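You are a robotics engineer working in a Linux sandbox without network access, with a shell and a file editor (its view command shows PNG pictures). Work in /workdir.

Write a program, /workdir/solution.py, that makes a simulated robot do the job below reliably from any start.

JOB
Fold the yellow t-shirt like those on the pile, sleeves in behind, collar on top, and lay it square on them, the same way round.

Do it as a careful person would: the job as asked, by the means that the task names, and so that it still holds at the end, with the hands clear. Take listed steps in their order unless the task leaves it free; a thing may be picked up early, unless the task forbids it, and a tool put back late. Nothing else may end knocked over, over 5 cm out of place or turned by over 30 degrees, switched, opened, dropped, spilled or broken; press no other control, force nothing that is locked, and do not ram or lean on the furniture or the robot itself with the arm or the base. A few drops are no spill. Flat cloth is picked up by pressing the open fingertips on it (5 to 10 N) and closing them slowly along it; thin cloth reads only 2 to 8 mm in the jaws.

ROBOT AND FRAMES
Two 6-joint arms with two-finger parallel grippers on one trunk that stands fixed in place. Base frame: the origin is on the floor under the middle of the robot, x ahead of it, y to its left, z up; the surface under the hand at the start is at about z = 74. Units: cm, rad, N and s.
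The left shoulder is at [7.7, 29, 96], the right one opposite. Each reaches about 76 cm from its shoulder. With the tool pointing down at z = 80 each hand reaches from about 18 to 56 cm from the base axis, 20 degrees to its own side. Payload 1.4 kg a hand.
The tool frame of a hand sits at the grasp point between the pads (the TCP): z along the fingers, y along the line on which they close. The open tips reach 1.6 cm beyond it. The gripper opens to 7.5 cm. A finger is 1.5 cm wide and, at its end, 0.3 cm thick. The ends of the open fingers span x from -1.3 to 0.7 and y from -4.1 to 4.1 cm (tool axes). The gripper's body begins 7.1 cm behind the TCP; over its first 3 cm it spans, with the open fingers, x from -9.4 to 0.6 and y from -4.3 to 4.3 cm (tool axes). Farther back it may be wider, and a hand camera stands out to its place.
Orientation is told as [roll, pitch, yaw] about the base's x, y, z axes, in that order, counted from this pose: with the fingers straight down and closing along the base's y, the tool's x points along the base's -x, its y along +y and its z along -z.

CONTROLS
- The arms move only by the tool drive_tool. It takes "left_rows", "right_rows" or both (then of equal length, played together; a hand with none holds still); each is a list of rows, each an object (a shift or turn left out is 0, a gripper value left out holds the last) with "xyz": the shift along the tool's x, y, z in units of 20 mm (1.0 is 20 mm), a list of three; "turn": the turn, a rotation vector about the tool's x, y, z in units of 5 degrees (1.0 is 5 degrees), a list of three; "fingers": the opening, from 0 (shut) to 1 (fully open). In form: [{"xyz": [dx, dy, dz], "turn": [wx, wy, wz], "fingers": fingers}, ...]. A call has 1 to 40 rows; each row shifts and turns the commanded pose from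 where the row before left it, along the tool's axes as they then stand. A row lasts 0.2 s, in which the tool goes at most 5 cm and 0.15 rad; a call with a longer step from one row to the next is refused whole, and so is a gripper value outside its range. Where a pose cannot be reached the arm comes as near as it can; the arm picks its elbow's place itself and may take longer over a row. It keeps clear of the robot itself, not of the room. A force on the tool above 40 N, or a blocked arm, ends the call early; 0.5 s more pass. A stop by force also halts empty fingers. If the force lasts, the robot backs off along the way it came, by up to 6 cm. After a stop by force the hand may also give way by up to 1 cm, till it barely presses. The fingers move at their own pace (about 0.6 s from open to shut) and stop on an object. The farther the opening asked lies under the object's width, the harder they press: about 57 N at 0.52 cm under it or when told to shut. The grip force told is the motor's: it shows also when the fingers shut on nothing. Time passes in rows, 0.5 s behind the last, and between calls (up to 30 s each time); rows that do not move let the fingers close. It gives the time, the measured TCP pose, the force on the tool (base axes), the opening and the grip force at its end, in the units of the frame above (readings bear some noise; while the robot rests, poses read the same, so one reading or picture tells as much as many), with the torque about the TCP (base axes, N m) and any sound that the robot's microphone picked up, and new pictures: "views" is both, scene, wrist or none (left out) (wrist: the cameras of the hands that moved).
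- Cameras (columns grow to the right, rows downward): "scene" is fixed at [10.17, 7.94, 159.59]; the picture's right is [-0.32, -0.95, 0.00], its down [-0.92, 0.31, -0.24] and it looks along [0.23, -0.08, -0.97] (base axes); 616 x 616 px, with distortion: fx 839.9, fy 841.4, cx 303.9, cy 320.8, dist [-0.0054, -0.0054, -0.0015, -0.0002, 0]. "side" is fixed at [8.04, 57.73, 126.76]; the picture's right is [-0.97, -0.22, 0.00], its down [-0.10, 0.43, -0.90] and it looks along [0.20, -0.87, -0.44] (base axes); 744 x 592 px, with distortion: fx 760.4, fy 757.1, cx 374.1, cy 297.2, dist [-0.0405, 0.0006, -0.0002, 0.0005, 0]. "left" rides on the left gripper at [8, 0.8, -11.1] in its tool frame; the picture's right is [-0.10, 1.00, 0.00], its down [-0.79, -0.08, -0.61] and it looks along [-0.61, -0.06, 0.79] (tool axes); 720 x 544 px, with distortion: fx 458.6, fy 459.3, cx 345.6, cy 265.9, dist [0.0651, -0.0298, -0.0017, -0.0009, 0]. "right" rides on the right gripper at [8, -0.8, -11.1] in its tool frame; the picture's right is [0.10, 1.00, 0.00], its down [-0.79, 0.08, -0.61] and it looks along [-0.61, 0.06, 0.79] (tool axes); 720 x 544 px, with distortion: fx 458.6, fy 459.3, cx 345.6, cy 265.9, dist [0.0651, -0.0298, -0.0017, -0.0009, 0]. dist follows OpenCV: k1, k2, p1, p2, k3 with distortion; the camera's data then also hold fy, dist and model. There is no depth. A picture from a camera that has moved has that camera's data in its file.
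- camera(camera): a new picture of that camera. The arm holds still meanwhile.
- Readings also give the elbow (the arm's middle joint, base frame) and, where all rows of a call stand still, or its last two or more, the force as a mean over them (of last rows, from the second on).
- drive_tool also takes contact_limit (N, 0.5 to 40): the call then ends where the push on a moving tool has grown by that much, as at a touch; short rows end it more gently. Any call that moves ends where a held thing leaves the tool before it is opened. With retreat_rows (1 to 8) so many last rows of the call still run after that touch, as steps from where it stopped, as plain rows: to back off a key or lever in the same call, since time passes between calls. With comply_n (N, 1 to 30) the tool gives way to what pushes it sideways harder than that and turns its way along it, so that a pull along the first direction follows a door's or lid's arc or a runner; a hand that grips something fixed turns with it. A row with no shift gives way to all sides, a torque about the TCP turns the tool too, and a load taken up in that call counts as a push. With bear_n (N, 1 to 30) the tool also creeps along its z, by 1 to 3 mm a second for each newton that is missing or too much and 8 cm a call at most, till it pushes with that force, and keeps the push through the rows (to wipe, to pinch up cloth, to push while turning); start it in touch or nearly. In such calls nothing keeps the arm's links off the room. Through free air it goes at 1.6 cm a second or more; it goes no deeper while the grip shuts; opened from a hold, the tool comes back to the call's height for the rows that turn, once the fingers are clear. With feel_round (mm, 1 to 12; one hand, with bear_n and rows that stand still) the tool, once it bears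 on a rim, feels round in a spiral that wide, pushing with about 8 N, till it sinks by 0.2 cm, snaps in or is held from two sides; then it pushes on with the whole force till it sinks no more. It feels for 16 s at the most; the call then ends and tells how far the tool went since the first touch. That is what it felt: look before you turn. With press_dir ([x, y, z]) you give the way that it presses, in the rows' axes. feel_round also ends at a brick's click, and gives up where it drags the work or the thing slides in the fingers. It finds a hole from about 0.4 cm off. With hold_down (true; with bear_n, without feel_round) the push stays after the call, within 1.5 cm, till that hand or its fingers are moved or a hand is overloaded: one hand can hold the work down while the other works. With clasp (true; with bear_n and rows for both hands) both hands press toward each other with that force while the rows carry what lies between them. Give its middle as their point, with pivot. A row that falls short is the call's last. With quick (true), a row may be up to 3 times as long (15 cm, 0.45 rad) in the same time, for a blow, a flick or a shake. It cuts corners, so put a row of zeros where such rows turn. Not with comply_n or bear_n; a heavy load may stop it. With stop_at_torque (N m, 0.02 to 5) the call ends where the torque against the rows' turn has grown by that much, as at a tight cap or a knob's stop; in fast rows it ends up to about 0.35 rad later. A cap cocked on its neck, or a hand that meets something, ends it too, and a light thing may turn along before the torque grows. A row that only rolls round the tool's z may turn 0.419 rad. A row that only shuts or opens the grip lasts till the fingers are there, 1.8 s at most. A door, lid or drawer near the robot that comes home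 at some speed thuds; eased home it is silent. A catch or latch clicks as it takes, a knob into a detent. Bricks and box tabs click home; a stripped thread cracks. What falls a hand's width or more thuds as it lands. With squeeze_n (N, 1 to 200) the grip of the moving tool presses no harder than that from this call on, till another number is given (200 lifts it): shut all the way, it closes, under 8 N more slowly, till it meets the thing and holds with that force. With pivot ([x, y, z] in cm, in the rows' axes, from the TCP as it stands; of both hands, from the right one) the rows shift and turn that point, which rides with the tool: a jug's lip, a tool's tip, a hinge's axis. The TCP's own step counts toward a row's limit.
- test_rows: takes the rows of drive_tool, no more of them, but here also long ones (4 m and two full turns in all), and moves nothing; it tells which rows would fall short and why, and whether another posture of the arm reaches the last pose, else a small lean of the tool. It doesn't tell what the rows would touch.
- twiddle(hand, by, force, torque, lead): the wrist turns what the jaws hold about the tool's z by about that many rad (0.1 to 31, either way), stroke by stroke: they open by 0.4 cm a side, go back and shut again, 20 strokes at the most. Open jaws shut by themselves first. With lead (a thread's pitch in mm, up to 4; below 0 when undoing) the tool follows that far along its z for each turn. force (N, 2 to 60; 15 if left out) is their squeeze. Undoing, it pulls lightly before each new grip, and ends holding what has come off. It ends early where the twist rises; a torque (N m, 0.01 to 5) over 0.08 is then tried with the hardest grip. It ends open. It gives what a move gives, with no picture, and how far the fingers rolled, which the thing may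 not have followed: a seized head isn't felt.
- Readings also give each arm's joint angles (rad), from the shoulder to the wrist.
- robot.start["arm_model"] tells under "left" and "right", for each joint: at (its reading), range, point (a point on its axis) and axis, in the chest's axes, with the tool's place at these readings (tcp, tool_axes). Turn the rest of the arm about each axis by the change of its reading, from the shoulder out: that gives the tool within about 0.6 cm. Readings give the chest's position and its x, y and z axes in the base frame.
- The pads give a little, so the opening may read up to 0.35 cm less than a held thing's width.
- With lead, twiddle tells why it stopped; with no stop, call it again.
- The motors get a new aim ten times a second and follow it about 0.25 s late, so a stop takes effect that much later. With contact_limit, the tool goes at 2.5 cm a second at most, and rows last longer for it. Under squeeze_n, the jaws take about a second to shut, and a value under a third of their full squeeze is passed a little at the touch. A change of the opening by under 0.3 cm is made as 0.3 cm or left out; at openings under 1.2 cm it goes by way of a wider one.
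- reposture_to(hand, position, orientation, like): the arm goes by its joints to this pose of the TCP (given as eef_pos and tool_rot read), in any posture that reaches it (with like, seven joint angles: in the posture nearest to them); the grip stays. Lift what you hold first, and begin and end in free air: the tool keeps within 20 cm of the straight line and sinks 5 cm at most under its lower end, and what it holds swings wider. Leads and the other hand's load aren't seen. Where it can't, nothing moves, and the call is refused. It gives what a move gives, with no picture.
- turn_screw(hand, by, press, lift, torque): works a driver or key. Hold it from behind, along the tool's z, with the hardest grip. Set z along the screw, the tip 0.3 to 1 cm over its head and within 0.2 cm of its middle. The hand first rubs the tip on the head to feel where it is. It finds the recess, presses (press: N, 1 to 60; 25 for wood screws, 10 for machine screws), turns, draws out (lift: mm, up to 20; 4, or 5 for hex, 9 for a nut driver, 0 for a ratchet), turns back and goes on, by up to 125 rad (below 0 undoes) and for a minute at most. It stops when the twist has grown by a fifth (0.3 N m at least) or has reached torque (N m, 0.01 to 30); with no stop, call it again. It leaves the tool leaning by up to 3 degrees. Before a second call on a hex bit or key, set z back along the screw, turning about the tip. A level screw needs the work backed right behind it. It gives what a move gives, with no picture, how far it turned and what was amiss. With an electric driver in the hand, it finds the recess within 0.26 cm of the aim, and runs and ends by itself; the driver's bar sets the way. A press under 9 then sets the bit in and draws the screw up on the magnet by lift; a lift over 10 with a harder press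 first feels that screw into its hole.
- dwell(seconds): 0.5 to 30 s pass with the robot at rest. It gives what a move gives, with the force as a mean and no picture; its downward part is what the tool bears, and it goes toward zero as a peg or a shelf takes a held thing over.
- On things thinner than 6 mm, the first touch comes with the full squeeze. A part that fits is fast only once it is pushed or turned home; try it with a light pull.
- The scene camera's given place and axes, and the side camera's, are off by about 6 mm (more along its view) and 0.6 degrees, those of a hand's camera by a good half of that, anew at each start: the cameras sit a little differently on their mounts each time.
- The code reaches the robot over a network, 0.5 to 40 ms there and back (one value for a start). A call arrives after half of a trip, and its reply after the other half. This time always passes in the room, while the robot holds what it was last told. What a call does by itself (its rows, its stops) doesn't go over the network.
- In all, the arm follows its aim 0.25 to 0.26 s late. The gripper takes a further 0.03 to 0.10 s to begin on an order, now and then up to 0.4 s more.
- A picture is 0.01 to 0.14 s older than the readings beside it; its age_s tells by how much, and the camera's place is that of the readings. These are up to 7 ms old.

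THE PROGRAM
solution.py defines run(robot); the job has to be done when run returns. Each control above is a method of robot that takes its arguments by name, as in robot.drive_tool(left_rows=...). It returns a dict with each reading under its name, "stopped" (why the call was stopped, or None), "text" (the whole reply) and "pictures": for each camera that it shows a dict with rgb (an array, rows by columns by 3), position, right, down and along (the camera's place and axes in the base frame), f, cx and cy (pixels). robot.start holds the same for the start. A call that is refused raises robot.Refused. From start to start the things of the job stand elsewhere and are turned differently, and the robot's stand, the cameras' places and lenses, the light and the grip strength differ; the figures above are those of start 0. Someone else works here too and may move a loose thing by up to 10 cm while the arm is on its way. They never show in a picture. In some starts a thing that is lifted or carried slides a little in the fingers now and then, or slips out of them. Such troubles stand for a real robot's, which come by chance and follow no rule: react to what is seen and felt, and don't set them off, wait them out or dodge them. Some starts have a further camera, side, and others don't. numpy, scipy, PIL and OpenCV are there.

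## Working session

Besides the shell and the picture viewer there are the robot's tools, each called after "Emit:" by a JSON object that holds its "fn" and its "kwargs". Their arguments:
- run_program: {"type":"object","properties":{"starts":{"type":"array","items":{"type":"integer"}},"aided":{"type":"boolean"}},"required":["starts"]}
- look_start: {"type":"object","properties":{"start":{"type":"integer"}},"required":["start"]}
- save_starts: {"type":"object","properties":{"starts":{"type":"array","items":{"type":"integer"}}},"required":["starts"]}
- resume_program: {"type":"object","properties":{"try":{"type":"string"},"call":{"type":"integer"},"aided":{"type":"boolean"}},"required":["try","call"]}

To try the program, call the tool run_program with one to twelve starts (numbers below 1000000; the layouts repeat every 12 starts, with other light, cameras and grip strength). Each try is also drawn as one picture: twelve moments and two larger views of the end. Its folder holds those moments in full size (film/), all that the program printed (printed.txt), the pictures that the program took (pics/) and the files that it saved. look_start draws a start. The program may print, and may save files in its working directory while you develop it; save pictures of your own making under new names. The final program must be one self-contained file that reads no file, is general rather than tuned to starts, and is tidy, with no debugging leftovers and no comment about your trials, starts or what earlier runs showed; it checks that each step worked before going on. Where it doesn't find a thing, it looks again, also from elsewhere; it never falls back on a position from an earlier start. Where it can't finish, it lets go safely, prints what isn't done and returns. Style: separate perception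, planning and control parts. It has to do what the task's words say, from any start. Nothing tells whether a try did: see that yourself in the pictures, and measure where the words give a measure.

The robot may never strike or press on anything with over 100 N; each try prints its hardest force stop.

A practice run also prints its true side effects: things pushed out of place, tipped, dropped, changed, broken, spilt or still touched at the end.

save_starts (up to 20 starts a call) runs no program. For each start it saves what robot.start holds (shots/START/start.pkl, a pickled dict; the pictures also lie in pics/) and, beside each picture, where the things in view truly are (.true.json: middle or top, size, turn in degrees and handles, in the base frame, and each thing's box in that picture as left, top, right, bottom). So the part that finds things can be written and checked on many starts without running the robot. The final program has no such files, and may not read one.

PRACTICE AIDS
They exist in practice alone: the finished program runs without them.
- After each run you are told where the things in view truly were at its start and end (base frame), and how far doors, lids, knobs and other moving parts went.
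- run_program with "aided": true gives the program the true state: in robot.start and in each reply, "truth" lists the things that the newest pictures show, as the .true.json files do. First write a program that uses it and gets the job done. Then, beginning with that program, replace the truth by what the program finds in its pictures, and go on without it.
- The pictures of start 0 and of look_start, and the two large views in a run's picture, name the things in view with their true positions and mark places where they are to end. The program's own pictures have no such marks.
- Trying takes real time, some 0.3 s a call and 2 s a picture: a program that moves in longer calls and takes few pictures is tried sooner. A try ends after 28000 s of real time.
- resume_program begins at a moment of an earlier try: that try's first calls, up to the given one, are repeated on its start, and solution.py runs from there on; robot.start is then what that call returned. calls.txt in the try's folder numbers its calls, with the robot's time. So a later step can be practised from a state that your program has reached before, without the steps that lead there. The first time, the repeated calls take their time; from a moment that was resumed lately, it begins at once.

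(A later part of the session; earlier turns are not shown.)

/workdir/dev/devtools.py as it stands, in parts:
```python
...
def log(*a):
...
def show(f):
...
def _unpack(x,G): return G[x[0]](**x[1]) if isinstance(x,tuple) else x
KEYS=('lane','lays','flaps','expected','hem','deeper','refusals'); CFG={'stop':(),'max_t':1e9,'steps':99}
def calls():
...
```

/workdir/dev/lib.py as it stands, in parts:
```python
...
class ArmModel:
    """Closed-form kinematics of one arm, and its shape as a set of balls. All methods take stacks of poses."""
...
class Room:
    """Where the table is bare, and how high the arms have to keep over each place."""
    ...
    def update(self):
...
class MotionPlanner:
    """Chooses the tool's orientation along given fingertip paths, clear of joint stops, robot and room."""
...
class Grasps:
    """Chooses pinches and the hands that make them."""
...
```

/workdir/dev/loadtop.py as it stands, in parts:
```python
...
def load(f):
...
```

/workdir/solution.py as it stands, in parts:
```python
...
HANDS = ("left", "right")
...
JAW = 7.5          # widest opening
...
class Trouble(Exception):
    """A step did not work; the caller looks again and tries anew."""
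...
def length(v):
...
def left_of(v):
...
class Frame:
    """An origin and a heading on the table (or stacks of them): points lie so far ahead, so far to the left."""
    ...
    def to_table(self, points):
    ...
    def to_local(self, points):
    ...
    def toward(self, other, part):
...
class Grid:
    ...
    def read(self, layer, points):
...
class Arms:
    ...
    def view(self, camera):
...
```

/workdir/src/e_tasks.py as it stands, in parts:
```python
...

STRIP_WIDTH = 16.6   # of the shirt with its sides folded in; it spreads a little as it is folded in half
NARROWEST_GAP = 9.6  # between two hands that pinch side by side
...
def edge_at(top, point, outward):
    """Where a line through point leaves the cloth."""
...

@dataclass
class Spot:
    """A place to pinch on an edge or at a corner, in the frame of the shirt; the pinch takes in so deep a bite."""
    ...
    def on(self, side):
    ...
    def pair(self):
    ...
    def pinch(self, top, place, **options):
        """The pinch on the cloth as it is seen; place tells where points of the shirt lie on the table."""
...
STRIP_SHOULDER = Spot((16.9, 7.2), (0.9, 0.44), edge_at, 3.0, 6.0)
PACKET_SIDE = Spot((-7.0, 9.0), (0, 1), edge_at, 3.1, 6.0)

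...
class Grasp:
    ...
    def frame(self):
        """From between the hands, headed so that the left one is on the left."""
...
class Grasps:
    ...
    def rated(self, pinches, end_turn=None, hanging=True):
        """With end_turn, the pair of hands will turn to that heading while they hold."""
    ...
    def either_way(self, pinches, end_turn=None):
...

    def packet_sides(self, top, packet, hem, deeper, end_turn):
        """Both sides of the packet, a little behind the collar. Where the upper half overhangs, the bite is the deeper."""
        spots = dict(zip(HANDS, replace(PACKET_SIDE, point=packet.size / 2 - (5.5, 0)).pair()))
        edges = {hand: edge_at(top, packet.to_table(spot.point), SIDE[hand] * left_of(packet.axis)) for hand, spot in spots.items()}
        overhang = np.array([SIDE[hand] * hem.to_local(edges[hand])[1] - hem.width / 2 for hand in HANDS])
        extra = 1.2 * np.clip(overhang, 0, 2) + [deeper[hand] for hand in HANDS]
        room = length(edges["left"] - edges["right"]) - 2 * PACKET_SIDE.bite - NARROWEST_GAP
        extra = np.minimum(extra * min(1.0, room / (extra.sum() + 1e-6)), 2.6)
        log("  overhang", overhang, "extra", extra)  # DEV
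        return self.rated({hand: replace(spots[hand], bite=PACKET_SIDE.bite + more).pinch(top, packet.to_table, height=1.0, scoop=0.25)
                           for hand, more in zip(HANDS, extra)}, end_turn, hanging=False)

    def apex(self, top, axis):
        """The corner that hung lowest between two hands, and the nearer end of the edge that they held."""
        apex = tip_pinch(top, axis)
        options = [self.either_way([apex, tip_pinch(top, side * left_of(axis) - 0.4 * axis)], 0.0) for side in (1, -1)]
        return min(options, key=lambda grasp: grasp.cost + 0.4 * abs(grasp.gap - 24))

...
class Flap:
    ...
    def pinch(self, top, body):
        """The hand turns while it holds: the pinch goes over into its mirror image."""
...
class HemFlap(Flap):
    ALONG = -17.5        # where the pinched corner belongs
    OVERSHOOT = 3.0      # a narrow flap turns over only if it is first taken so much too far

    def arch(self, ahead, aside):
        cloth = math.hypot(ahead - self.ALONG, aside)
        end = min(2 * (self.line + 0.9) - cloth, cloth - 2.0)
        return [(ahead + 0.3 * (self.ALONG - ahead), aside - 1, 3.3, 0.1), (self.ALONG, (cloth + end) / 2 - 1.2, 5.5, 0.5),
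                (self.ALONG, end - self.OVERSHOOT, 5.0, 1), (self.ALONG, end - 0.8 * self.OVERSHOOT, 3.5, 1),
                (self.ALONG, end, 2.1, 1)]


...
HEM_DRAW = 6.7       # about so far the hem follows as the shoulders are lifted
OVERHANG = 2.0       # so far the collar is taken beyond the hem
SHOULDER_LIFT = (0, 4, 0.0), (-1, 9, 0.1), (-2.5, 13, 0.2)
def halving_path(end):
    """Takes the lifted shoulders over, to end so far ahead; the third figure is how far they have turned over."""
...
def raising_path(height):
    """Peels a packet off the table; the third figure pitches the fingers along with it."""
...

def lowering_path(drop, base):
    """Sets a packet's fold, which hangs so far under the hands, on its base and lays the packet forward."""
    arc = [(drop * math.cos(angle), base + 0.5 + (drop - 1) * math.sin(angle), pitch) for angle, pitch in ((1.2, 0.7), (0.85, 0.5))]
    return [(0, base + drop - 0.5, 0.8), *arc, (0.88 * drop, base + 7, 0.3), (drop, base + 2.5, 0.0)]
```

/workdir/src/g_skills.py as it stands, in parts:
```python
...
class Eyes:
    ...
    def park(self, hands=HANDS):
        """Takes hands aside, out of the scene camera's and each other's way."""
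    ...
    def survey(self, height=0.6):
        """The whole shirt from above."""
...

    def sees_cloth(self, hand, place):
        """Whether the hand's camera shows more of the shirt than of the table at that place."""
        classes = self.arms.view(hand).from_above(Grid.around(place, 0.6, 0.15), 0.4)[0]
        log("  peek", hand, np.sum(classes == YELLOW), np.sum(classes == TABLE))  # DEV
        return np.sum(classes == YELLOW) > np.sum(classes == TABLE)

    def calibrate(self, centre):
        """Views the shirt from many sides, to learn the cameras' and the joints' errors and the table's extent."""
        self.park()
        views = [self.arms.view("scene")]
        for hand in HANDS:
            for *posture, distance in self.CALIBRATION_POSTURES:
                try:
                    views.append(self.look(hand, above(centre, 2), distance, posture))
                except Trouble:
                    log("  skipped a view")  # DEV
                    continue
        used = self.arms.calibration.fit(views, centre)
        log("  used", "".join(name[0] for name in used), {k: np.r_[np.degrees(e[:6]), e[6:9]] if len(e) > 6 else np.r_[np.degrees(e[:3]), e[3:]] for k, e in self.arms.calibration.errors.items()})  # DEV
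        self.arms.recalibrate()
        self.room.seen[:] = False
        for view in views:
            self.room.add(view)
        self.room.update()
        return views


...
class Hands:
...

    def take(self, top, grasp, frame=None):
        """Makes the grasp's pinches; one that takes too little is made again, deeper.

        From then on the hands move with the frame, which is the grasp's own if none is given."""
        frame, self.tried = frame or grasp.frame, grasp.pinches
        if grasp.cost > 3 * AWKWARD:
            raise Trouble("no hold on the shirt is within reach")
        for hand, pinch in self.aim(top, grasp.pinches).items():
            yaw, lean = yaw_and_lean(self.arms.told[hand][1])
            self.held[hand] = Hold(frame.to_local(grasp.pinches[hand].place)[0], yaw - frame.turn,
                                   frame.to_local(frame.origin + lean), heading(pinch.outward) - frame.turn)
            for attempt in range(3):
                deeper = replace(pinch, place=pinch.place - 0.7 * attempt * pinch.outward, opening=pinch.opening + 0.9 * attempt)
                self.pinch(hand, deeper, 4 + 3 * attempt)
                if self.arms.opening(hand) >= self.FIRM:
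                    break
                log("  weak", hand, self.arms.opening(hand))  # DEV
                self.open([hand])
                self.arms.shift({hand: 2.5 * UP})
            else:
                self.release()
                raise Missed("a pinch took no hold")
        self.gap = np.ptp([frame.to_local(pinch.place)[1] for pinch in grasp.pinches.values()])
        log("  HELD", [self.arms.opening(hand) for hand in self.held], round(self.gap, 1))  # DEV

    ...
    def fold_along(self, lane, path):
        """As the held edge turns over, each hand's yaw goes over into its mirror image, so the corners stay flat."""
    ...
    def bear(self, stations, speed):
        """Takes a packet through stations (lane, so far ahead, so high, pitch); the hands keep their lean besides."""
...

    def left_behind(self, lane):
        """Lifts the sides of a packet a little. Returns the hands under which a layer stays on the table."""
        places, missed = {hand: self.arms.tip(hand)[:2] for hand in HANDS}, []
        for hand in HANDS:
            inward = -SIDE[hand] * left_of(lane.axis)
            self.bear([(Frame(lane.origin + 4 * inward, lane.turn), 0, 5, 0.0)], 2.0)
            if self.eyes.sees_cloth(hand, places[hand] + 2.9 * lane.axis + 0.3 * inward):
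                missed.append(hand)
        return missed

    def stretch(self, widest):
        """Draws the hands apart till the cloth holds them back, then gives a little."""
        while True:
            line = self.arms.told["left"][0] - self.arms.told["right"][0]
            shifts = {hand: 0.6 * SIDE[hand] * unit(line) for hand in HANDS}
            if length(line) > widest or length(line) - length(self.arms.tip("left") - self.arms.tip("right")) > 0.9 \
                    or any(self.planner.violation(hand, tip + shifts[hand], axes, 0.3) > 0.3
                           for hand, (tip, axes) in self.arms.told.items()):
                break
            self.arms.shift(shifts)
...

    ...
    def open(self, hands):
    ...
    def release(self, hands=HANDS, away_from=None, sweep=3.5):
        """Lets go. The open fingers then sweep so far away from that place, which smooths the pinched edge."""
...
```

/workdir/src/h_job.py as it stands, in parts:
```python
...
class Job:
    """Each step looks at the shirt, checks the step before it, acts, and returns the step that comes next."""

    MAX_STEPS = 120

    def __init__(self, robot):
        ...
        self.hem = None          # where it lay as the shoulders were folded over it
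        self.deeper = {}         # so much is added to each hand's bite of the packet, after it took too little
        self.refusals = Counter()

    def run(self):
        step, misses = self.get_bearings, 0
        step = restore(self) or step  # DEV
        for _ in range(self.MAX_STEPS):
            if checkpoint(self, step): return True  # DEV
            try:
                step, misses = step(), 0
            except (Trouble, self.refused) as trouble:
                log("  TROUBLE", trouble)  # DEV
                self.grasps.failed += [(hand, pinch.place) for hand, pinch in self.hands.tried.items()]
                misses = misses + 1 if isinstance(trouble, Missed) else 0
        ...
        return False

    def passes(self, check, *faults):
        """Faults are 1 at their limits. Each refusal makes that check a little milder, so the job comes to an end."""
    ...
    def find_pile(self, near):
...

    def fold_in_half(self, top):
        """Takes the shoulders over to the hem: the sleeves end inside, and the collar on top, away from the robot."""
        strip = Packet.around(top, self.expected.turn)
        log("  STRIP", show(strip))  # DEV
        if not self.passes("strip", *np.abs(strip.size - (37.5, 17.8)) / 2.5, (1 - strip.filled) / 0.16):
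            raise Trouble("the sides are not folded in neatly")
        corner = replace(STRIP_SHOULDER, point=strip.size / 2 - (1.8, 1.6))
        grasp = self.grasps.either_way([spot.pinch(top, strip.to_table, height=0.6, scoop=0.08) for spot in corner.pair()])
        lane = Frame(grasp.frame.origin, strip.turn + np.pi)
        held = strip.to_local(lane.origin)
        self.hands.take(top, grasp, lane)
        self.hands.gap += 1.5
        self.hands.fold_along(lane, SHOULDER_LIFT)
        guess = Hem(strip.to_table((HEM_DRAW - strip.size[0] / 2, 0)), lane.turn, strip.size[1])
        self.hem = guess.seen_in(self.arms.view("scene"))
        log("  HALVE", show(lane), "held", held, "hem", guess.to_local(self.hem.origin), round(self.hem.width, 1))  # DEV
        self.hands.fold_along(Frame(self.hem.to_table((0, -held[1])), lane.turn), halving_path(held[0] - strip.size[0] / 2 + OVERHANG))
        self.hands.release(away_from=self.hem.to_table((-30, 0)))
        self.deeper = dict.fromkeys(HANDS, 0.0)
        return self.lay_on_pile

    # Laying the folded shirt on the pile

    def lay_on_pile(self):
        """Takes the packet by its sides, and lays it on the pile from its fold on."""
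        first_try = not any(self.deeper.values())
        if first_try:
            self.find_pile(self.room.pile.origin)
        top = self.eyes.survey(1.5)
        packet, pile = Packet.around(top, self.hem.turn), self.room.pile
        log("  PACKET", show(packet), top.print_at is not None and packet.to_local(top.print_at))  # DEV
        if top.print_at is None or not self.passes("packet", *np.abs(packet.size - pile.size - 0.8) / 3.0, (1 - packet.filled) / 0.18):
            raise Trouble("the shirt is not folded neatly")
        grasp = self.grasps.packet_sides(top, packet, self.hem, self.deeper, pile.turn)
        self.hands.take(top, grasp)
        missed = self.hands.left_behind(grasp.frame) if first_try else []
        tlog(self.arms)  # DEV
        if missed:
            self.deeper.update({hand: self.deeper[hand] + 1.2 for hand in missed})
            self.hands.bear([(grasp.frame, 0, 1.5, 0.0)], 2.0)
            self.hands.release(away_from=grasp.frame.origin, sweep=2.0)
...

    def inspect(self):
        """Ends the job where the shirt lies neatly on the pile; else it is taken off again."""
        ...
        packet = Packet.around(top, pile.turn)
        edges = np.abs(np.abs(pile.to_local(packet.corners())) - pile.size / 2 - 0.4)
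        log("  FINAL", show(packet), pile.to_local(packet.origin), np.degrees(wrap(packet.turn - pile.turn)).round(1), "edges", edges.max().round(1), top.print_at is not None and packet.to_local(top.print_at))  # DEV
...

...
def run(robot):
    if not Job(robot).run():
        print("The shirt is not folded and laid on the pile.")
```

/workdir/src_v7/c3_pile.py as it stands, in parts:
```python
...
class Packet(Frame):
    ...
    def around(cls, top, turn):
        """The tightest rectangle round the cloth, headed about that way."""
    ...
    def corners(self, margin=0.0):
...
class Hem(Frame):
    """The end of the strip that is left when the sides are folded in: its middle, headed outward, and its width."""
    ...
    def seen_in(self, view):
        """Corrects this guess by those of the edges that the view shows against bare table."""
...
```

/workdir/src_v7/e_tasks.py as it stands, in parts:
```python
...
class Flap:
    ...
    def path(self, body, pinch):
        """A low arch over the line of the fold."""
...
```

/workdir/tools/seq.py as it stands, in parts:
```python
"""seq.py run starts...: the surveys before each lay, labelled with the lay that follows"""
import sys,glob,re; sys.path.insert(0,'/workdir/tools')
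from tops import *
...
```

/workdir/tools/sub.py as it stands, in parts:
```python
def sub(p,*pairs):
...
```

View /workdir/v/b.jpg

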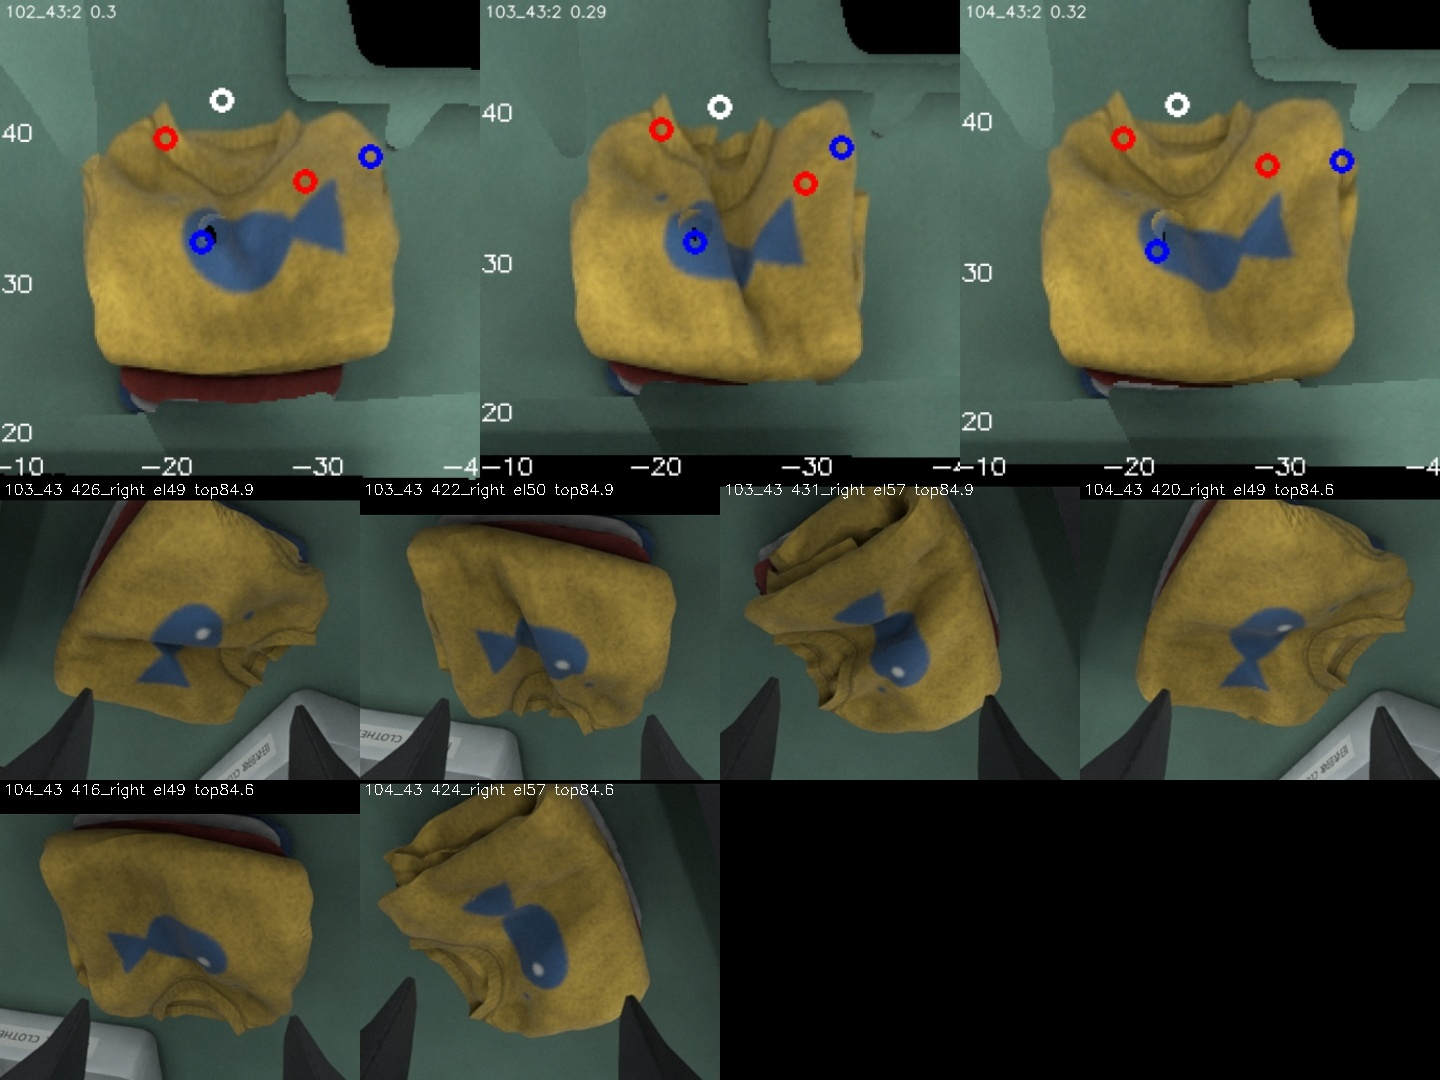

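```bash
cd /workdir; cat > /tmp/e.py <<'E'
import sys; sys.path.insert(0,'/workdir/tools')
from sub import sub
def cut(path,a,b,new=''):
    s=open(path).read(); i=s.index(a); j=s.index(b,i); open(path,'w').write(s[:i]+new+s[j:])
cut('src/g_skills.py','    def sees_cloth(','    def calibrate(')
cut('src/g_skills.py','    def left_behind(','    def stretch(')
cut('src/e_tasks.py','    def packet_sides(','    def apex(','''    def strip_shoulders(self, top, strip):
        corner = np.maximum(strip.size / 2 - (1.8, 1.6), NARROWEST_GAP / 2 + 1.5)
        return self.either_way([spot.pinch(top, strip.to_table, height=0.6, scoop=0.08)
                                for spot in replace(STRIP_SHOULDER, point=corner).pair()])

    def packet_sides(self, top, packet, hem, end_turn):
        """Both sides of the packet, a little behind the collar. Where the upper half overhangs, the bite is deeper."""
        spots = replace(PACKET_SIDE, point=packet.size / 2 - (5.5, 0)).pair()
        edges = np.array([edge_at(top, packet.to_table(spot.point), spot.outward[1] * left_of(packet.axis)) for spot in spots])
        overhang = hem.to_local(edges)[:, 1] * (1, -1) - hem.width / 2
        bites = PACKET_SIDE.bite + np.clip(overhang, 0, 2)
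        bites -= max(0.0, bites.sum() + NARROWEST_GAP - length(edges[0] - edges[1])) / 2
        log("  overhang", overhang, "bites", bites)  # DEV
        return self.rated({hand: replace(spot, bite=bite).pinch(top, packet.to_table, height=1.0, scoop=0.25)
                           for hand, spot, bite in zip(HANDS, spots, bites)}, end_turn, hanging=False)

''')
cut('src/e_tasks.py','def lowering_path(drop, base):','\x00' if False else '    arc = [(drop','''def lowering_path(drop, base):
    """Sets a packet's fold, which hangs so far under the hands, on its base; then lays the packet forward, taut."""
''')
sub('src/e_tasks.py',
('''    arc = [(drop * math.cos(angle), base + 0.5 + (drop - 1) * math.sin(angle), pitch) for angle, pitch in ((1.2, 0.7), (0.85, 0.5))]
    return [(0, base + drop - 0.5, 0.8), *arc, (0.88 * drop, base + 7, 0.3), (drop, base + 2.5, 0.0)]''',
'''    arc = [(drop * math.cos(angle) - back, base + 0.5 + (drop - 1) * math.sin(angle), pitch)
           for angle, back, pitch in ((np.pi / 2, 1.5, 0.8), (1.2, 1.5, 0.7), (0.85, 1.2, 0.5))]
    return [*arc, (0.88 * drop - 0.7, base + 7, 0.3), (drop, base + 2.5, 0.0)]'''),
('PACKET_SIDE = Spot((-7.0, 9.0), (0, 1), edge_at, 3.1, 6.0)','PACKET_SIDE = Spot((-7.0, 9.0), (0, 1), edge_at, 3.6, 6.0)'),
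('STRIP_WIDTH = 16.6','STRIP_WIDTH = 16.2'),('ALONG = -17.5 ','ALONG = -16.9 '))
cut('src/h_job.py','    def fold_in_half(','    def inspect(','''    def fold_in_half(self, top):
        """Takes the shoulders over to the hem: the sleeves end inside, and the collar on top, away from the robot."""
        strip = Packet.around(top, self.expected.turn)
        log("  STRIP", show(strip))  # DEV
        if not self.passes("strip", *np.abs(strip.size - (37.5, 16.8)) / 2.4, (1 - strip.filled) / 0.14):
            raise Trouble("the sides are not folded in neatly")
        grasp = self.grasps.strip_shoulders(top, strip)
        lane = Frame(grasp.frame.origin, strip.turn + np.pi)
        held = strip.to_local(lane.origin)
        self.hands.take(top, grasp, lane, tension=1.5)
        self.hands.fold_along(lane, SHOULDER_LIFT)
        guess = Hem(strip.to_table((HEM_DRAW - strip.size[0] / 2, 0)), lane.turn, strip.size[1])
        self.hem = guess.seen_in(self.arms.view("scene"))
        log("  HALVE", show(lane), "held", held, "hem", guess.to_local(self.hem.origin), round(self.hem.width, 1))  # DEV
        self.hands.fold_along(Frame(self.hem.to_table((0, -held[1])), lane.turn),
                              halving_path(held[0] - strip.size[0] / 2 + OVERHANG))
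        self.hands.release(away_from=self.hem.to_table((-30, 0)))
        return self.lay_on_pile

    # Laying the folded shirt on the pile

    def lay_on_pile(self):
        """Takes the packet by its sides, and lays it on the pile from its fold on."""
        self.find_pile(self.room.pile.origin)
        top = self.eyes.survey(1.5)
        packet, pile = Packet.around(top, self.hem.turn), self.room.pile
        log("  PACKET", show(packet), top.print_at is not None and packet.to_local(top.print_at))  # DEV
        faults = *np.abs(packet.size - pile.size - ROUNDING) / 2.3, (1 - packet.filled) / 0.16
        if top.print_at is None or not self.passes("packet", *faults):
            raise Trouble("the shirt is not folded neatly")
        grasp = self.grasps.packet_sides(top, packet, self.hem, pile.turn)
        self.hands.take(top, grasp, tension=2.4)
        held = packet.to_local(grasp.frame.origin)
        drop, level = held[0] + packet.size[0] / 2 + 0.5, pile.height + 1.0
        lane = Frame(pile.to_table(held - [drop + 0.2, 0]), pile.turn)
        raising, lowering = raising_path(level + drop + 3), lowering_path(drop, level)
        ahead, height, pitch = raising[-1]
        start = Frame(grasp.frame.to_table((ahead, 0)), grasp.frame.turn)
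        end = Frame(lane.to_table((lowering[0][0], 0)), lane.turn)
        self.hands.bear([(grasp.frame, *point) for point in raising]
                        + [(start.toward(end, part), 0, height, pitch) for part in (0.33, 0.67, 1)], 2.5)
        self.hands.bear([(lane, *point) for point in lowering], 2.0)
        self.hands.release(away_from=lane.to_table((drop, 0)), sweep=3.0)
        return self.inspect

''')
sub('src/h_job.py',
("        self.deeper = {}         # so much is added to each hand's bite of the packet, after it took too little\n",""),
('MAX_STEPS = 120','MAX_STEPS = 90'),
("np.abs(pile.to_local(packet.corners())) - pile.size / 2 - 0.4)","np.abs(pile.to_local(packet.corners())) - (pile.size + (0, ROUNDING)) / 2)"),
('''    def run(self):
        step, misses''','''    def run(self):
        """Whether the job is done. Between steps the hands hold nothing."""
        step, misses'''),
('''                return True
        return False
''','''                return True
        with suppress(Trouble, self.refused):
            self.eyes.park()
        return False
'''),
('''        self.refusals = Counter()
''','''        self.refusals = Counter()
        self.trouble = None      # the last one
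'''),
('''                self.grasps.failed += [''','''                self.trouble = str(trouble)
                self.grasps.failed += ['''),
('''    if not Job(robot).run():
        print("The shirt is not folded and laid on the pile.")''','''    job = Job(robot)
    if not job.run():
        print("Not done: the shirt does not lie neatly folded on the pile;", job.trouble or "it would not lie flat")'''))
sub('src/c3_pile.py',('''@dataclass
class Packet(Frame):''','''ROUNDING = 1.0       # the shirts of the pile measure so much less than their size, as their edges are round


@dataclass
class Packet(Frame):'''))
sub('src/g_skills.py',
('    def take(self, top, grasp, frame=None):','    def take(self, top, grasp, frame=None, tension=0.0):'),
("        From then on the hands move with the frame, which is the grasp's own if none is given.\"\"\"",
 "        From then on the hands move with the frame, which is the grasp's own if none is given, and tension farther apart.\"\"\""),
('self.gap = np.ptp([frame.to_local(pinch.place)[1] for pinch in grasp.pinches.values()])','self.gap = np.ptp([frame.to_local(pinch.place)[1] for pinch in grasp.pinches.values()]) + tension'))
sub('dev/devtools.py',("'hem','deeper','refusals'","'hem','refusals'"))
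E
python3 /tmp/e.py && python3 tools/build.py dev "CFG['max_t']=1000" && (timeout 400 python3 dev/fake.py 3 2>&1 | tail -12 | cut -c1-200); python3 -m pyflakes solution.py 2>&1 | grep -v "may be undefined" | head; cat dev/fake.py | head -40
```

```text
  close left [ 0.1 -0.1] 0.77
t=995.6 (0s) l:[46.2 8.6 77.2] e[ 0. -0. 0.] 0.1d F[-0. 0. 1.] w4.2  
t=999.9 (0s) l:[44.9 7. 74.2] e[-0. -0. 0.] 0.1d F[-0. 0. 1.] w0.3  
  HELD [0.3] 0.0
  LAY tip (28.5,-13.5,60)
t=1003.8 (1s) l:[ 50.5 24.6 120. ] e[-0. -0. 0.] 0.1d F[-0. 0. 1.] w0.3  
t=1008.9 (0s) l:[ 28.5 -13.5 75.5] e[-0. 0. -0.] 0.1d F[-0. 0. 1.] w0.3  
t=1009.6 (0s) l:[ 28.5 -13.5 75.5] e[-0. 0. -0.] 0.1d F[-0. 0. 1.] w2.5  
t=1011.7 (0s) l:[ 26.7 -16.5 81.9] e[-0. 0. -0.] 0.1d F[-0. 0. 1.] w2.5  
STEP spread t 1011.7 call 670
END cpu 129 real 119
done 118.63022637367249
python3.13: No module named pyflakes
"""A stand-in robot that only follows rows, to catch errors before a run."""
import sys,os,pickle,json,glob,numpy as np,time
from scipy.spatial.transform import Rotation as R
FD=np.diag([-1.,1,-1])
class Fake:
    class Refused(Exception): pass
    def __init__(s,n):
        s.start=pickle.load(open(f'/workdir/shots/{n}/start.pkl','rb')); s.r={k:v for k,v in s.start.items() if k not in('pictures','arm_model')}
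        d=json.load(open(f'/workdir/shots/{n}/pics/000_scene.true.json')); s.start['truth']=s.r['truth']=d if isinstance(d,list) else d['things']; s.r['stopped']=None
        s.p0={h:s.pose(h) for h in('left','right')}
        from cam import Cam; import cv2
        s.world=None
        for k in ('side','left','right','scene'):
            im=Cam(s.start['pictures'][k]).ortho(74,0,100,-70,70,0.1); hsv=cv2.cvtColor(im,cv2.COLOR_RGB2HSV); ok=(hsv[...,1]>45)&(hsv[...,2]>30)
            if s.world is None: s.world=im*0+np.uint8([75,100,85]); s.world[850:]=50; s.world[:150]=150
            s.world[ok]=im[ok]
    def pose(s,h): return np.array(s.r[h+'_eef_pos']),R.from_euler('xyz',s.r[h+'_tool_rot']).as_matrix()@FD
    def drive_tool(s,**k):
        s.r['stopped']=None
        for h in('left','right'):
            p,a=s.pose(h)
            for row in k.get(h+'_rows',[]):
                assert np.linalg.norm(row['xyz'])*2<=5*(3 if k.get('quick') else 1) and np.linalg.norm(row['turn'])*0.0873<=0.15*(3 if k.get('quick') else 1),row
                p=p+a@np.array(row['xyz'])*2; a=a@R.from_rotvec(np.radians(5)*np.array(row['turn'])).as_matrix()
                if 'fingers' in row: s.r[h+'_gripper_width']=max(0.3,7.5*row['fingers'])
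                if 'contact_limit' in k and ((p+1.6*a[:,2])[2]<74.1 or len(k)>2 and np.linalg.norm(p-s.pose('left' if h=='right' else 'right')[0])>25): s.r['stopped']='as much as was asked'; break
            if 'bear_n' in k and h+'_rows' in k: p[2]=74.2-1.6*a[2,2]
            s.r[h+'_eef_pos']=p.tolist(); s.r[h+'_tool_rot']=R.from_matrix(a@FD).as_euler('xyz').tolist()
        s.r['time_s']=round(s.r['time_s']+0.5+0.2*max(len(k.get(h+'_rows',[])) for h in('left','right')),1)
        return dict(s.r)
    def test_rows(s,**k): return {'text':'every row is in reach'}
    def camera(s,camera):
        from cam import Cam; import cv2
        pic=dict(s.start['pictures'][camera])
        if camera in s.p0:
            (p0,a0),(p,a)=s.p0[camera],s.pose(camera); T=a@a0.T
            pic['position']=p+T@(pic['position']-p0)
            for k in('right','down','along'): pic[k]=T@pic[k]
        c=Cam(pic); h,w=c.rgb.shape[:2]; uv=np.stack(np.meshgrid(np.arange(w),np.arange(h)),-1).astype(float); P=c.onplane(uv,74)
        pic['rgb']=cv2.remap(s.world,((70-P[...,1])/.1).astype(np.float32),((100-P[...,0])/.1).astype(np.float32),cv2.INTER_LINEAR)
```

```bash
cd /workdir; cat dev/loadtop.py; cat > /tmp/t.py <<'E'
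import sys,pickle,glob; sys.path.insert(0,'/workdir/dev')
from lib import *
from loadtop import *
start=pickle.load(open('/workdir/shots/43/start.pkl','rb'))
st=pickle.load(open('/workdir/runs/100_start43/state0340.pkl','rb'))
room=Room(); room.seen=st['seen']; room.pile=Packet(**st['pile'][1]); room.update()
pl=MotionPlanner({h:ArmModel(start,h) for h in HANDS},room); G=Grasps(pl)
top=load('/workdir/runs/100_start43/top02.pkl'); top=top[0] if isinstance(top,tuple) else top
hem=Hem(**st['hem'][1]); g=G.packet_sides(top,Packet.around(top,hem.turn),hem,0.0); print(g.cost,g.gap,g.pinches)
top=load('/workdir/runs/087_start36/top11.pkl'); top=top[0] if isinstance(top,tuple) else top
g=G.strip_shoulders(top,Packet.around(top,3.1)); print(g.cost,g.gap)
print(np.round(lowering_path(15,6),1))
E
python3 /tmp/t.py
```

```text
import sys,glob,pickle,re,numpy as np; sys.path[:0]=['/workdir/dev']
from lib import *
def load(f):
    d=pickle.load(open(f,'rb')); g=Grid(d['low'],d['low']+np.array(d['classes'].shape)*d['step'],d['step']); t=TopView(g,d['height']); t.classes=d['classes']; t.pattern=d['pattern'].astype(np.float32); t.truth=d['truth']; return t.finish()
if __name__=='__main__':
  for d in sorted(glob.glob('/workdir/runs/080_start*')):
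    n=0
    for l in open(d+'/log.txt'):
        if 'SURVEY' in l: n=int(l.split()[1])
        if l.strip().startswith('LAY shoulders'): x,y,a=map(float,re.search(r'\((.*?)\)',l)[1].split(',')); lane=Frame(np.array([x,y]),np.radians(a))
        if l.strip().startswith('FLAT'):
            top=load(d+f'/top{n:02d}.pkl'); e=Layout(lane.to_table(SHOULDER_HANG.laid(np.zeros(2))),lane.turn+np.pi,np.zeros((0,2)))
            yk=Yoke.near(top,e.to_table(Shirt.NECK),e.turn); neck=np.array([t for t in top.truth if 'yellow' in t['name']][0]['neck'])
            print(d[-2:],n,re.search('misfit (.{4})',l)[1],'yoke',round(yk.misfit,2),'len',np.ptp(e.to_local(top.outline)[:,0]).round(1),'neck err',(yk.to_local(neck)-Shirt.NECK).round(1),'moved',e.to_local(yk.to_table(Shirt.NECK)).round(1),np.degrees(wrap(yk.turn-e.turn)).round())
  overhang [1.7 0. ] bites [5.3 3.6]
0.24991702896034884 11.438817231496254 {'left': Pinch(place=array([55.2, 14.1]), outward=array([0., 1.]), opening=6.617238579882581, height=1.0, strictness=6.0, twist=0.03400380261691538, floor=0.0, scoop=0.25), 'right': Pinch(place=array([54.8,  2.7]), outward=array([-0., -1.]), opening=4.925679273592991, height=1.0, strictness=6.0, twist=0.03400380261691538, floor=0.0, scoop=0.25)}
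4.600261012347042 10.949682948408658
[[-1.5 20.5  0.8]
 [ 3.9 19.5  0.7]
 [ 8.7 17.   0.5]
 [12.5 13.   0.3]
 [15.   8.5  0. ]]
```

```bash
cd /workdir; python3 - <<'E'
import sys; sys.path.insert(0,'/workdir/tools')
from sub import sub
sub('src/g_skills.py',
('''                deeper = replace(pinch, place=pinch.place - 0.7 * attempt * pinch.outward, opening=pinch.opening + 0.9 * attempt)
''','''                deeper = replace(pinch, place=pinch.place - 0.7 * attempt * pinch.outward,
                                 opening=min(pinch.opening + 0.9 * attempt, JAW))
'''))
E
python3 tools/build.py dev "CFG['max_t']=1100"; python3 -c "import ast;ast.parse(open('/workdir/solution.py').read())"; cp -r src src_v8
```

```text
(no output)
```

Emit:
{"fn": "run_program", "kwargs": {"starts": [48,49,50,51,52,53,54,55,56,57,58,59], "aided": true}}

```text
start 48: the program ran to its end; ended at 542 s after 339 calls; force stops 0; side effects: none; picture: runs/105_start48/film.png
truly, at the start (base frame, cm): yellow t-shirt middle [37.7, 0.4, 76.2], its own corners (two of the hem, then the upper outer ends) [[34.4, -6.0, 75.7], [33.4, -3.0, 74.1], [39.1, -2.1, 74.1], [28.6, 7.7, 74.1]], the middle of its top edge [40.2, 3.3, 74.4], 23% lying open; folded red t-shirt middle [37.9, -35.3, 79.1], turned -109.0 degrees; folded white t-shirt middle [37.4, -36.0, 77.0], turned -108.0 degrees; folded blue t-shirt middle [38.0, -35.6, 75.0], turned -110.0 degrees
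truly, at the end (base frame, cm): yellow t-shirt middle [37.4, -35.4, 81.4], its own corners (two of the hem, then the upper outer ends) [[48.6, -32.7, 81.0], [40.8, -43.4, 80.6], [38.9, -37.1, 81.5], [39.6, -31.2, 81.0]], the middle of its top edge [46.5, -38.2, 80.3], 30% lying open; folded red t-shirt middle [38.0, -35.3, 79.1], turned -109.0 degrees; folded white t-shirt middle [37.4, -36.0, 77.0], turned -108.0 degrees; folded blue t-shirt middle [38.0, -35.6, 75.0], turned -110.0 degrees; clothes basket middle [63.8, -46.5, 78.2], turned -90.0 degrees

start 49: the program ran to its end; ended at 1104 s after 665 calls; force stops 0; side effects: none; picture: runs/105_start49/film.png
truly, at the start (base frame, cm): yellow t-shirt middle [38.3, 8.4, 76.2], its own corners (two of the hem, then the upper outer ends) [[33.2, 3.2, 75.7], [33.1, 6.4, 74.1], [38.9, 5.5, 74.1], [31.7, 18.0, 74.1]], the middle of its top edge [41.5, 10.4, 74.4], 23% lying open; folded red t-shirt middle [33.9, -22.0, 79.1], turned -93.0 degrees; folded white t-shirt middle [33.8, -22.7, 77.0], turned -92.0 degrees; folded blue t-shirt middle [34.3, -22.1, 75.0], turned -95.0 degrees
truly, at the end (base frame, cm): yellow t-shirt middle [33.8, 11.6, 74.8], its own corners (two of the hem, then the upper outer ends) [[49.5, -3.4, 75.0], [50.6, 24.3, 75.3], [30.8, 33.5, 74.4], [25.7, -9.5, 74.2]], the middle of its top edge [33.1, 10.6, 74.6], 66% lying open; folded red t-shirt middle [33.9, -22.1, 79.1], turned -93.0 degrees; folded white t-shirt middle [33.8, -22.7, 77.0], turned -92.0 degrees; folded blue t-shirt middle [34.3, -22.1, 75.0], turned -95.0 degrees

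start 50: the program ran to its end; ended at 574 s after 384 calls; force stops 0; side effects: none; picture: runs/105_start50/film.png
truly, at the start (base frame, cm): yellow t-shirt middle [36.7, 1.5, 76.2], its own corners (two of the hem, then the upper outer ends) [[32.2, -4.2, 75.7], [31.8, -1.0, 74.1], [37.6, -1.3, 74.1], [29.4, 10.5, 74.1]], the middle of its top edge [39.8, 3.7, 74.4], 23% lying open; folded red t-shirt middle [31.5, -24.2, 79.1], turned -86.0 degrees; folded white t-shirt middle [31.4, -24.6, 77.0], turned -85.0 degrees; folded blue t-shirt middle [32.0, -24.2, 75.0], turned -88.0 degrees; clothes basket middle [63.8, -46.5, 78.2], turned -90.0 degrees
truly, at the end (base frame, cm): yellow t-shirt middle [30.2, -23.3, 81.7], its own corners (two of the hem, then the upper outer ends) [[31.2, -16.8, 81.7], [37.8, -30.2, 80.8], [31.9, -18.1, 83.4], [30.8, -18.0, 81.5]], the middle of its top edge [39.5, -21.2, 80.3], 28% lying open; folded red t-shirt middle [31.5, -24.2, 79.1], turned -86.0 degrees; folded white t-shirt middle [31.4, -24.6, 77.0], turned -85.0 degrees; folded blue t-shirt middle [32.0, -24.2, 75.0], turned -88.0 degrees; clothes basket middle [63.8, -46.5, 78.2], turned -90.0 degrees

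start 51: the program ran to its end; ended at 1149 s after 718 calls; force stops 1, the hardest at 40 N; side effects: none; picture: runs/105_start51/film.png
truly, at the start (base frame, cm): yellow t-shirt middle [43.5, 0.5, 76.2], its own corners (two of the hem, then the upper outer ends) [[36.8, -2.3, 75.7], [38.0, 0.7, 74.1], [43.0, -2.4, 74.1], [41.3, 11.9, 74.1]], the middle of its top edge [47.3, 1.0, 74.4], 23% lying open; folded red t-shirt middle [40.1, -31.5, 79.1], turned -122.0 degrees; folded white t-shirt middle [39.1, -32.0, 77.0], turned -120.0 degrees; folded blue t-shirt middle [39.9, -31.6, 75.0], turned -123.0 degrees
truly, at the end (base frame, cm): yellow t-shirt middle [39.9, 4.3, 74.5], its own corners (two of the hem, then the upper outer ends) [[50.2, -16.5, 75.0], [24.9, -10.3, 74.7], [25.8, 18.4, 76.3], [62.6, 8.4, 74.5]], the middle of its top edge [42.7, 20.8, 74.2], 89% lying open; folded red t-shirt middle [40.1, -31.6, 79.1], turned -122.0 degrees; folded white t-shirt middle [39.1, -32.0, 77.0], turned -120.0 degrees; folded blue t-shirt middle [39.9, -31.6, 75.0], turned -123.0 degrees

start 52: the program ran to its end; ended at 1112 s after 724 calls; force stops 0; side effects: none; picture: runs/105_start52/film.png
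truly, at the start (base frame, cm): yellow t-shirt middle [45.9, -14.9, 76.2], its own corners (two of the hem, then the upper outer ends) [[39.6, -18.5, 75.7], [40.5, -15.4, 74.1], [45.8, -17.8, 74.1], [42.4, -3.8, 74.1]], the middle of its top edge [49.6, -14.0, 74.4], 23% lying open; folded red t-shirt middle [36.3, -36.4, 79.1], turned -85.0 degrees; folded white t-shirt middle [36.2, -36.8, 77.0], turned -84.0 degrees; folded blue t-shirt middle [36.8, -36.3, 75.0], turned -87.0 degrees
truly, at the end (base frame, cm): yellow t-shirt middle [35.0, -36.8, 81.5], its own corners (two of the hem, then the upper outer ends) [[41.3, -31.6, 80.6], [41.1, -44.2, 81.7], [34.8, -37.9, 81.7], [35.7, -36.5, 81.4]], the middle of its top edge [45.3, -34.5, 80.6], 29% lying open; folded red t-shirt middle [36.3, -36.4, 79.1], turned -85.0 degrees; folded white t-shirt middle [36.2, -36.8, 77.0], turned -84.0 degrees; folded blue t-shirt middle [36.8, -36.2, 75.0], turned -87.0 degrees

start 53: the program ran to its end; ended at 534 s after 351 calls; force stops 0; side effects: none; picture: runs/105_start53/film.png
truly, at the start (base frame, cm): yellow t-shirt middle [38.1, -11.4, 76.2], its own corners (two of the hem, then the upper outer ends) [[31.6, -14.7, 75.7], [32.6, -11.6, 74.1], [37.8, -14.3, 74.1], [35.1, -0.2, 74.1]], the middle of its top edge [41.9, -10.6, 74.4], 24% lying open; folded red t-shirt middle [29.7, -39.1, 79.1], turned -88.0 degrees; folded white t-shirt middle [29.7, -39.6, 77.0], turned -87.0 degrees; folded blue t-shirt middle [30.2, -39.1, 75.0], turned -90.0 degrees
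truly, at the end (base frame, cm): yellow t-shirt middle [28.3, -40.1, 81.4], its own corners (two of the hem, then the upper outer ends) [[35.3, -35.0, 80.7], [38.1, -46.0, 81.4], [27.6, -40.2, 81.7], [29.0, -38.8, 80.8]], the middle of its top edge [37.8, -38.7, 80.6], 28% lying open; folded red t-shirt middle [29.7, -39.1, 79.1], turned -88.0 degrees; folded white t-shirt middle [29.7, -39.6, 77.0], turned -87.0 degrees; folded blue t-shirt middle [30.2, -39.1, 75.0], turned -90.0 degrees

start 54: the program ran to its end; ended at 1038 s after 660 calls; force stops 0; side effects: none; picture: runs/105_start54/film.png
truly, at the start (base frame, cm): yellow t-shirt middle [45.7, -0.8, 76.2], its own corners (two of the hem, then the upper outer ends) [[38.6, -2.6, 75.7], [40.2, 0.2, 74.1], [44.8, -3.5, 74.1], [45.1, 10.9, 74.1]], the middle of its top edge [49.5, -0.8, 74.4], 23% lying open; folded red t-shirt middle [50.0, -23.7, 79.1], turned -111.0 degrees; folded white t-shirt middle [49.4, -24.3, 77.0], turned -110.0 degrees; folded blue t-shirt middle [50.1, -24.0, 75.0], turned -113.0 degrees
truly, at the end (base frame, cm): yellow t-shirt middle [49.6, -23.9, 81.4], its own corners (two of the hem, then the upper outer ends) [[58.1, -19.9, 80.6], [54.3, -33.3, 81.6], [49.3, -28.5, 80.9], [52.2, -26.9, 80.6]], the middle of its top edge [58.7, -25.0, 80.3], 28% lying open; folded red t-shirt middle [50.1, -23.7, 79.1], turned -111.0 degrees; folded white t-shirt middle [49.4, -24.3, 77.0], turned -110.0 degrees; folded blue t-shirt middle [50.1, -23.9, 75.0], turned -113.0 degrees

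start 55: the program ran to its end; ended at 764 s after 473 calls; force stops 0; side effects: none; picture: runs/105_start55/film.png
truly, at the start (base frame, cm): yellow t-shirt middle [30.5, -5.9, 76.2], its own corners (two of the hem, then the upper outer ends) [[24.7, -10.2, 75.7], [25.1, -7.1, 74.1], [30.7, -8.8, 74.1], [25.7, 4.6, 74.1]], the middle of its top edge [34.1, -4.5, 74.4], 23% lying open; folded red t-shirt middle [32.6, -25.4, 79.1], turned -91.0 degrees; folded white t-shirt middle [32.5, -26.1, 77.0], turned -90.0 degrees; folded blue t-shirt middle [33.0, -25.5, 75.0], turned -93.0 degrees
truly, at the end (base frame, cm): yellow t-shirt middle [31.0, -26.1, 81.7], its own corners (two of the hem, then the upper outer ends) [[37.7, -17.6, 80.4], [37.6, -31.9, 81.5], [36.3, -34.0, 83.4], [28.3, -21.4, 80.9]], the middle of its top edge [39.0, -23.1, 80.5], 29% lying open; folded red t-shirt middle [32.6, -26.5, 79.1], turned -84.0 degrees; folded white t-shirt middle [32.5, -26.6, 77.0], turned -84.0 degrees; folded blue t-shirt middle [33.0, -26.0, 75.0], turned -87.0 degrees; twine spool middle [35.8, -79.5, 77.7], turned -90.0 degrees; clothes basket middle [63.8, -46.5, 78.2], turned -90.0 degrees

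start 56: the program ran to its end; ended at 493 s after 321 calls; force stops 0; side effects: none; picture: runs/105_start56/film.png
truly, at the start (base frame, cm): yellow t-shirt middle [40.1, 8.4, 76.2], its own corners (two of the hem, then the upper outer ends) [[35.5, 2.8, 75.7], [35.2, 6.0, 74.1], [41.0, 5.6, 74.1], [32.8, 17.4, 74.1]], the middle of its top edge [43.2, 10.6, 74.4], 23% lying open; folded red t-shirt middle [47.6, -25.7, 79.1], turned -97.0 degrees; folded white t-shirt middle [47.4, -26.3, 77.0], turned -96.0 degrees; folded blue t-shirt middle [47.9, -25.8, 75.0], turned -99.0 degrees
truly, at the end (base frame, cm): yellow t-shirt middle [47.8, -25.4, 81.3], its own corners (two of the hem, then the upper outer ends) [[56.2, -21.4, 80.9], [54.9, -30.6, 81.0], [49.5, -29.1, 80.6], [48.3, -19.6, 81.0]], the middle of its top edge [57.2, -25.5, 80.5], 31% lying open; folded red t-shirt middle [47.7, -25.2, 79.1], turned -95.0 degrees; folded white t-shirt middle [47.5, -26.1, 77.0], turned -95.0 degrees; folded blue t-shirt middle [48.0, -25.6, 75.0], turned -98.0 degrees

start 57: the program ran to its end; ended at 1101 s after 698 calls; force stops 0; side effects: none; picture: runs/105_start57/film.png
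truly, at the start (base frame, cm): yellow t-shirt middle [52.8, 6.5, 76.2], its own corners (two of the hem, then the upper outer ends) [[46.9, 2.3, 75.7], [47.4, 5.5, 74.1], [52.9, 3.6, 74.1], [48.2, 17.1, 74.1]], the middle of its top edge [56.4, 7.8, 74.4], 23% lying open; folded red t-shirt middle [43.4, -25.6, 79.1], turned -90.0 degrees; folded white t-shirt middle [43.4, -26.2, 77.0], turned -89.0 degrees; folded blue t-shirt middle [43.9, -25.7, 75.0], turned -91.0 degrees
truly, at the end (base frame, cm): yellow t-shirt middle [44.7, 9.2, 74.6], its own corners (two of the hem, then the upper outer ends) [[61.8, 24.9, 74.2], [63.4, -1.6, 74.2], [38.1, -13.0, 74.7], [40.1, 26.0, 75.9]], the middle of its top edge [30.5, 7.9, 74.8], 85% lying open; folded red t-shirt middle [43.4, -25.6, 79.1], turned -90.0 degrees; folded white t-shirt middle [43.4, -26.2, 77.0], turned -89.0 degrees; folded blue t-shirt middle [43.9, -25.7, 75.0], turned -91.0 degrees

start 58: the program ran to its end; ended at 1119 s after 753 calls; force stops 0; side effects: none; picture: runs/105_start58/film.png
truly, at the start (base frame, cm): yellow t-shirt middle [50.9, 33.1, 76.2], its own corners (two of the hem, then the upper outer ends) [[45.5, 28.3, 75.7], [45.7, 31.5, 74.1], [51.4, 30.3, 74.1], [45.0, 43.2, 74.1]], the middle of its top edge [54.3, 34.9, 74.4], 23% lying open; folded red t-shirt middle [51.7, -7.2, 79.1], turned -61.0 degrees; folded white t-shirt middle [51.8, -8.0, 77.0], turned -60.0 degrees; folded blue t-shirt middle [52.0, -7.1, 75.0], turned -63.0 degrees
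truly, at the end (base frame, cm): yellow t-shirt middle [50.0, 23.6, 74.8], its own corners (two of the hem, then the upper outer ends) [[71.5, 24.0, 75.6], [66.1, 12.5, 75.8], [42.1, 28.2, 76.6], [44.9, 28.0, 77.8]], the middle of its top edge [33.5, 26.3, 74.2], 55% lying open; folded red t-shirt middle [52.9, -5.9, 79.1], turned -93.0 degrees; folded white t-shirt middle [52.5, -6.5, 77.0], turned -75.0 degrees; folded blue t-shirt middle [53.8, -7.8, 75.0], turned -68.0 degrees; twine spool middle [55.8, -49.5, 77.7], turned -90.0 degrees

start 59: the program ran to its end; ended at 1145 s after 701 calls; force stops 1, the hardest at 41 N; side effects: given tee is still touched; picture: runs/105_start59/film.png
truly, at the start (base frame, cm): yellow t-shirt middle [30.7, 9.6, 76.2], its own corners (two of the hem, then the upper outer ends) [[27.5, 3.1, 75.7], [26.5, 6.1, 74.1], [32.2, 7.2, 74.1], [21.5, 16.7, 74.1]], the middle of its top edge [33.2, 12.5, 74.4], 24% lying open; folded red t-shirt middle [59.1, -8.7, 79.1], turned -27.0 degrees; folded white t-shirt middle [59.3, -8.9, 77.0], turned -26.0 degrees; folded blue t-shirt middle [59.0, -8.1, 75.0], turned -29.0 degrees
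truly, at the end (base frame, cm): yellow t-shirt middle [31.8, 22.5, 74.9], its own corners (two of the hem, then the upper outer ends) [[37.4, 19.7, 75.1], [22.5, 2.4, 76.4], [49.3, 10.8, 74.1], [24.6, 45.7, 78.5]], the middle of its top edge [42.3, 33.3, 74.2], 67% lying open; folded red t-shirt middle [59.1, -8.7, 79.1], turned -27.0 degrees; folded blue t-shirt middle [59.0, -8.1, 75.0], turned -29.0 degrees; folded white t-shirt middle [59.3, -8.9, 77.0], turned -26.0 degrees
```

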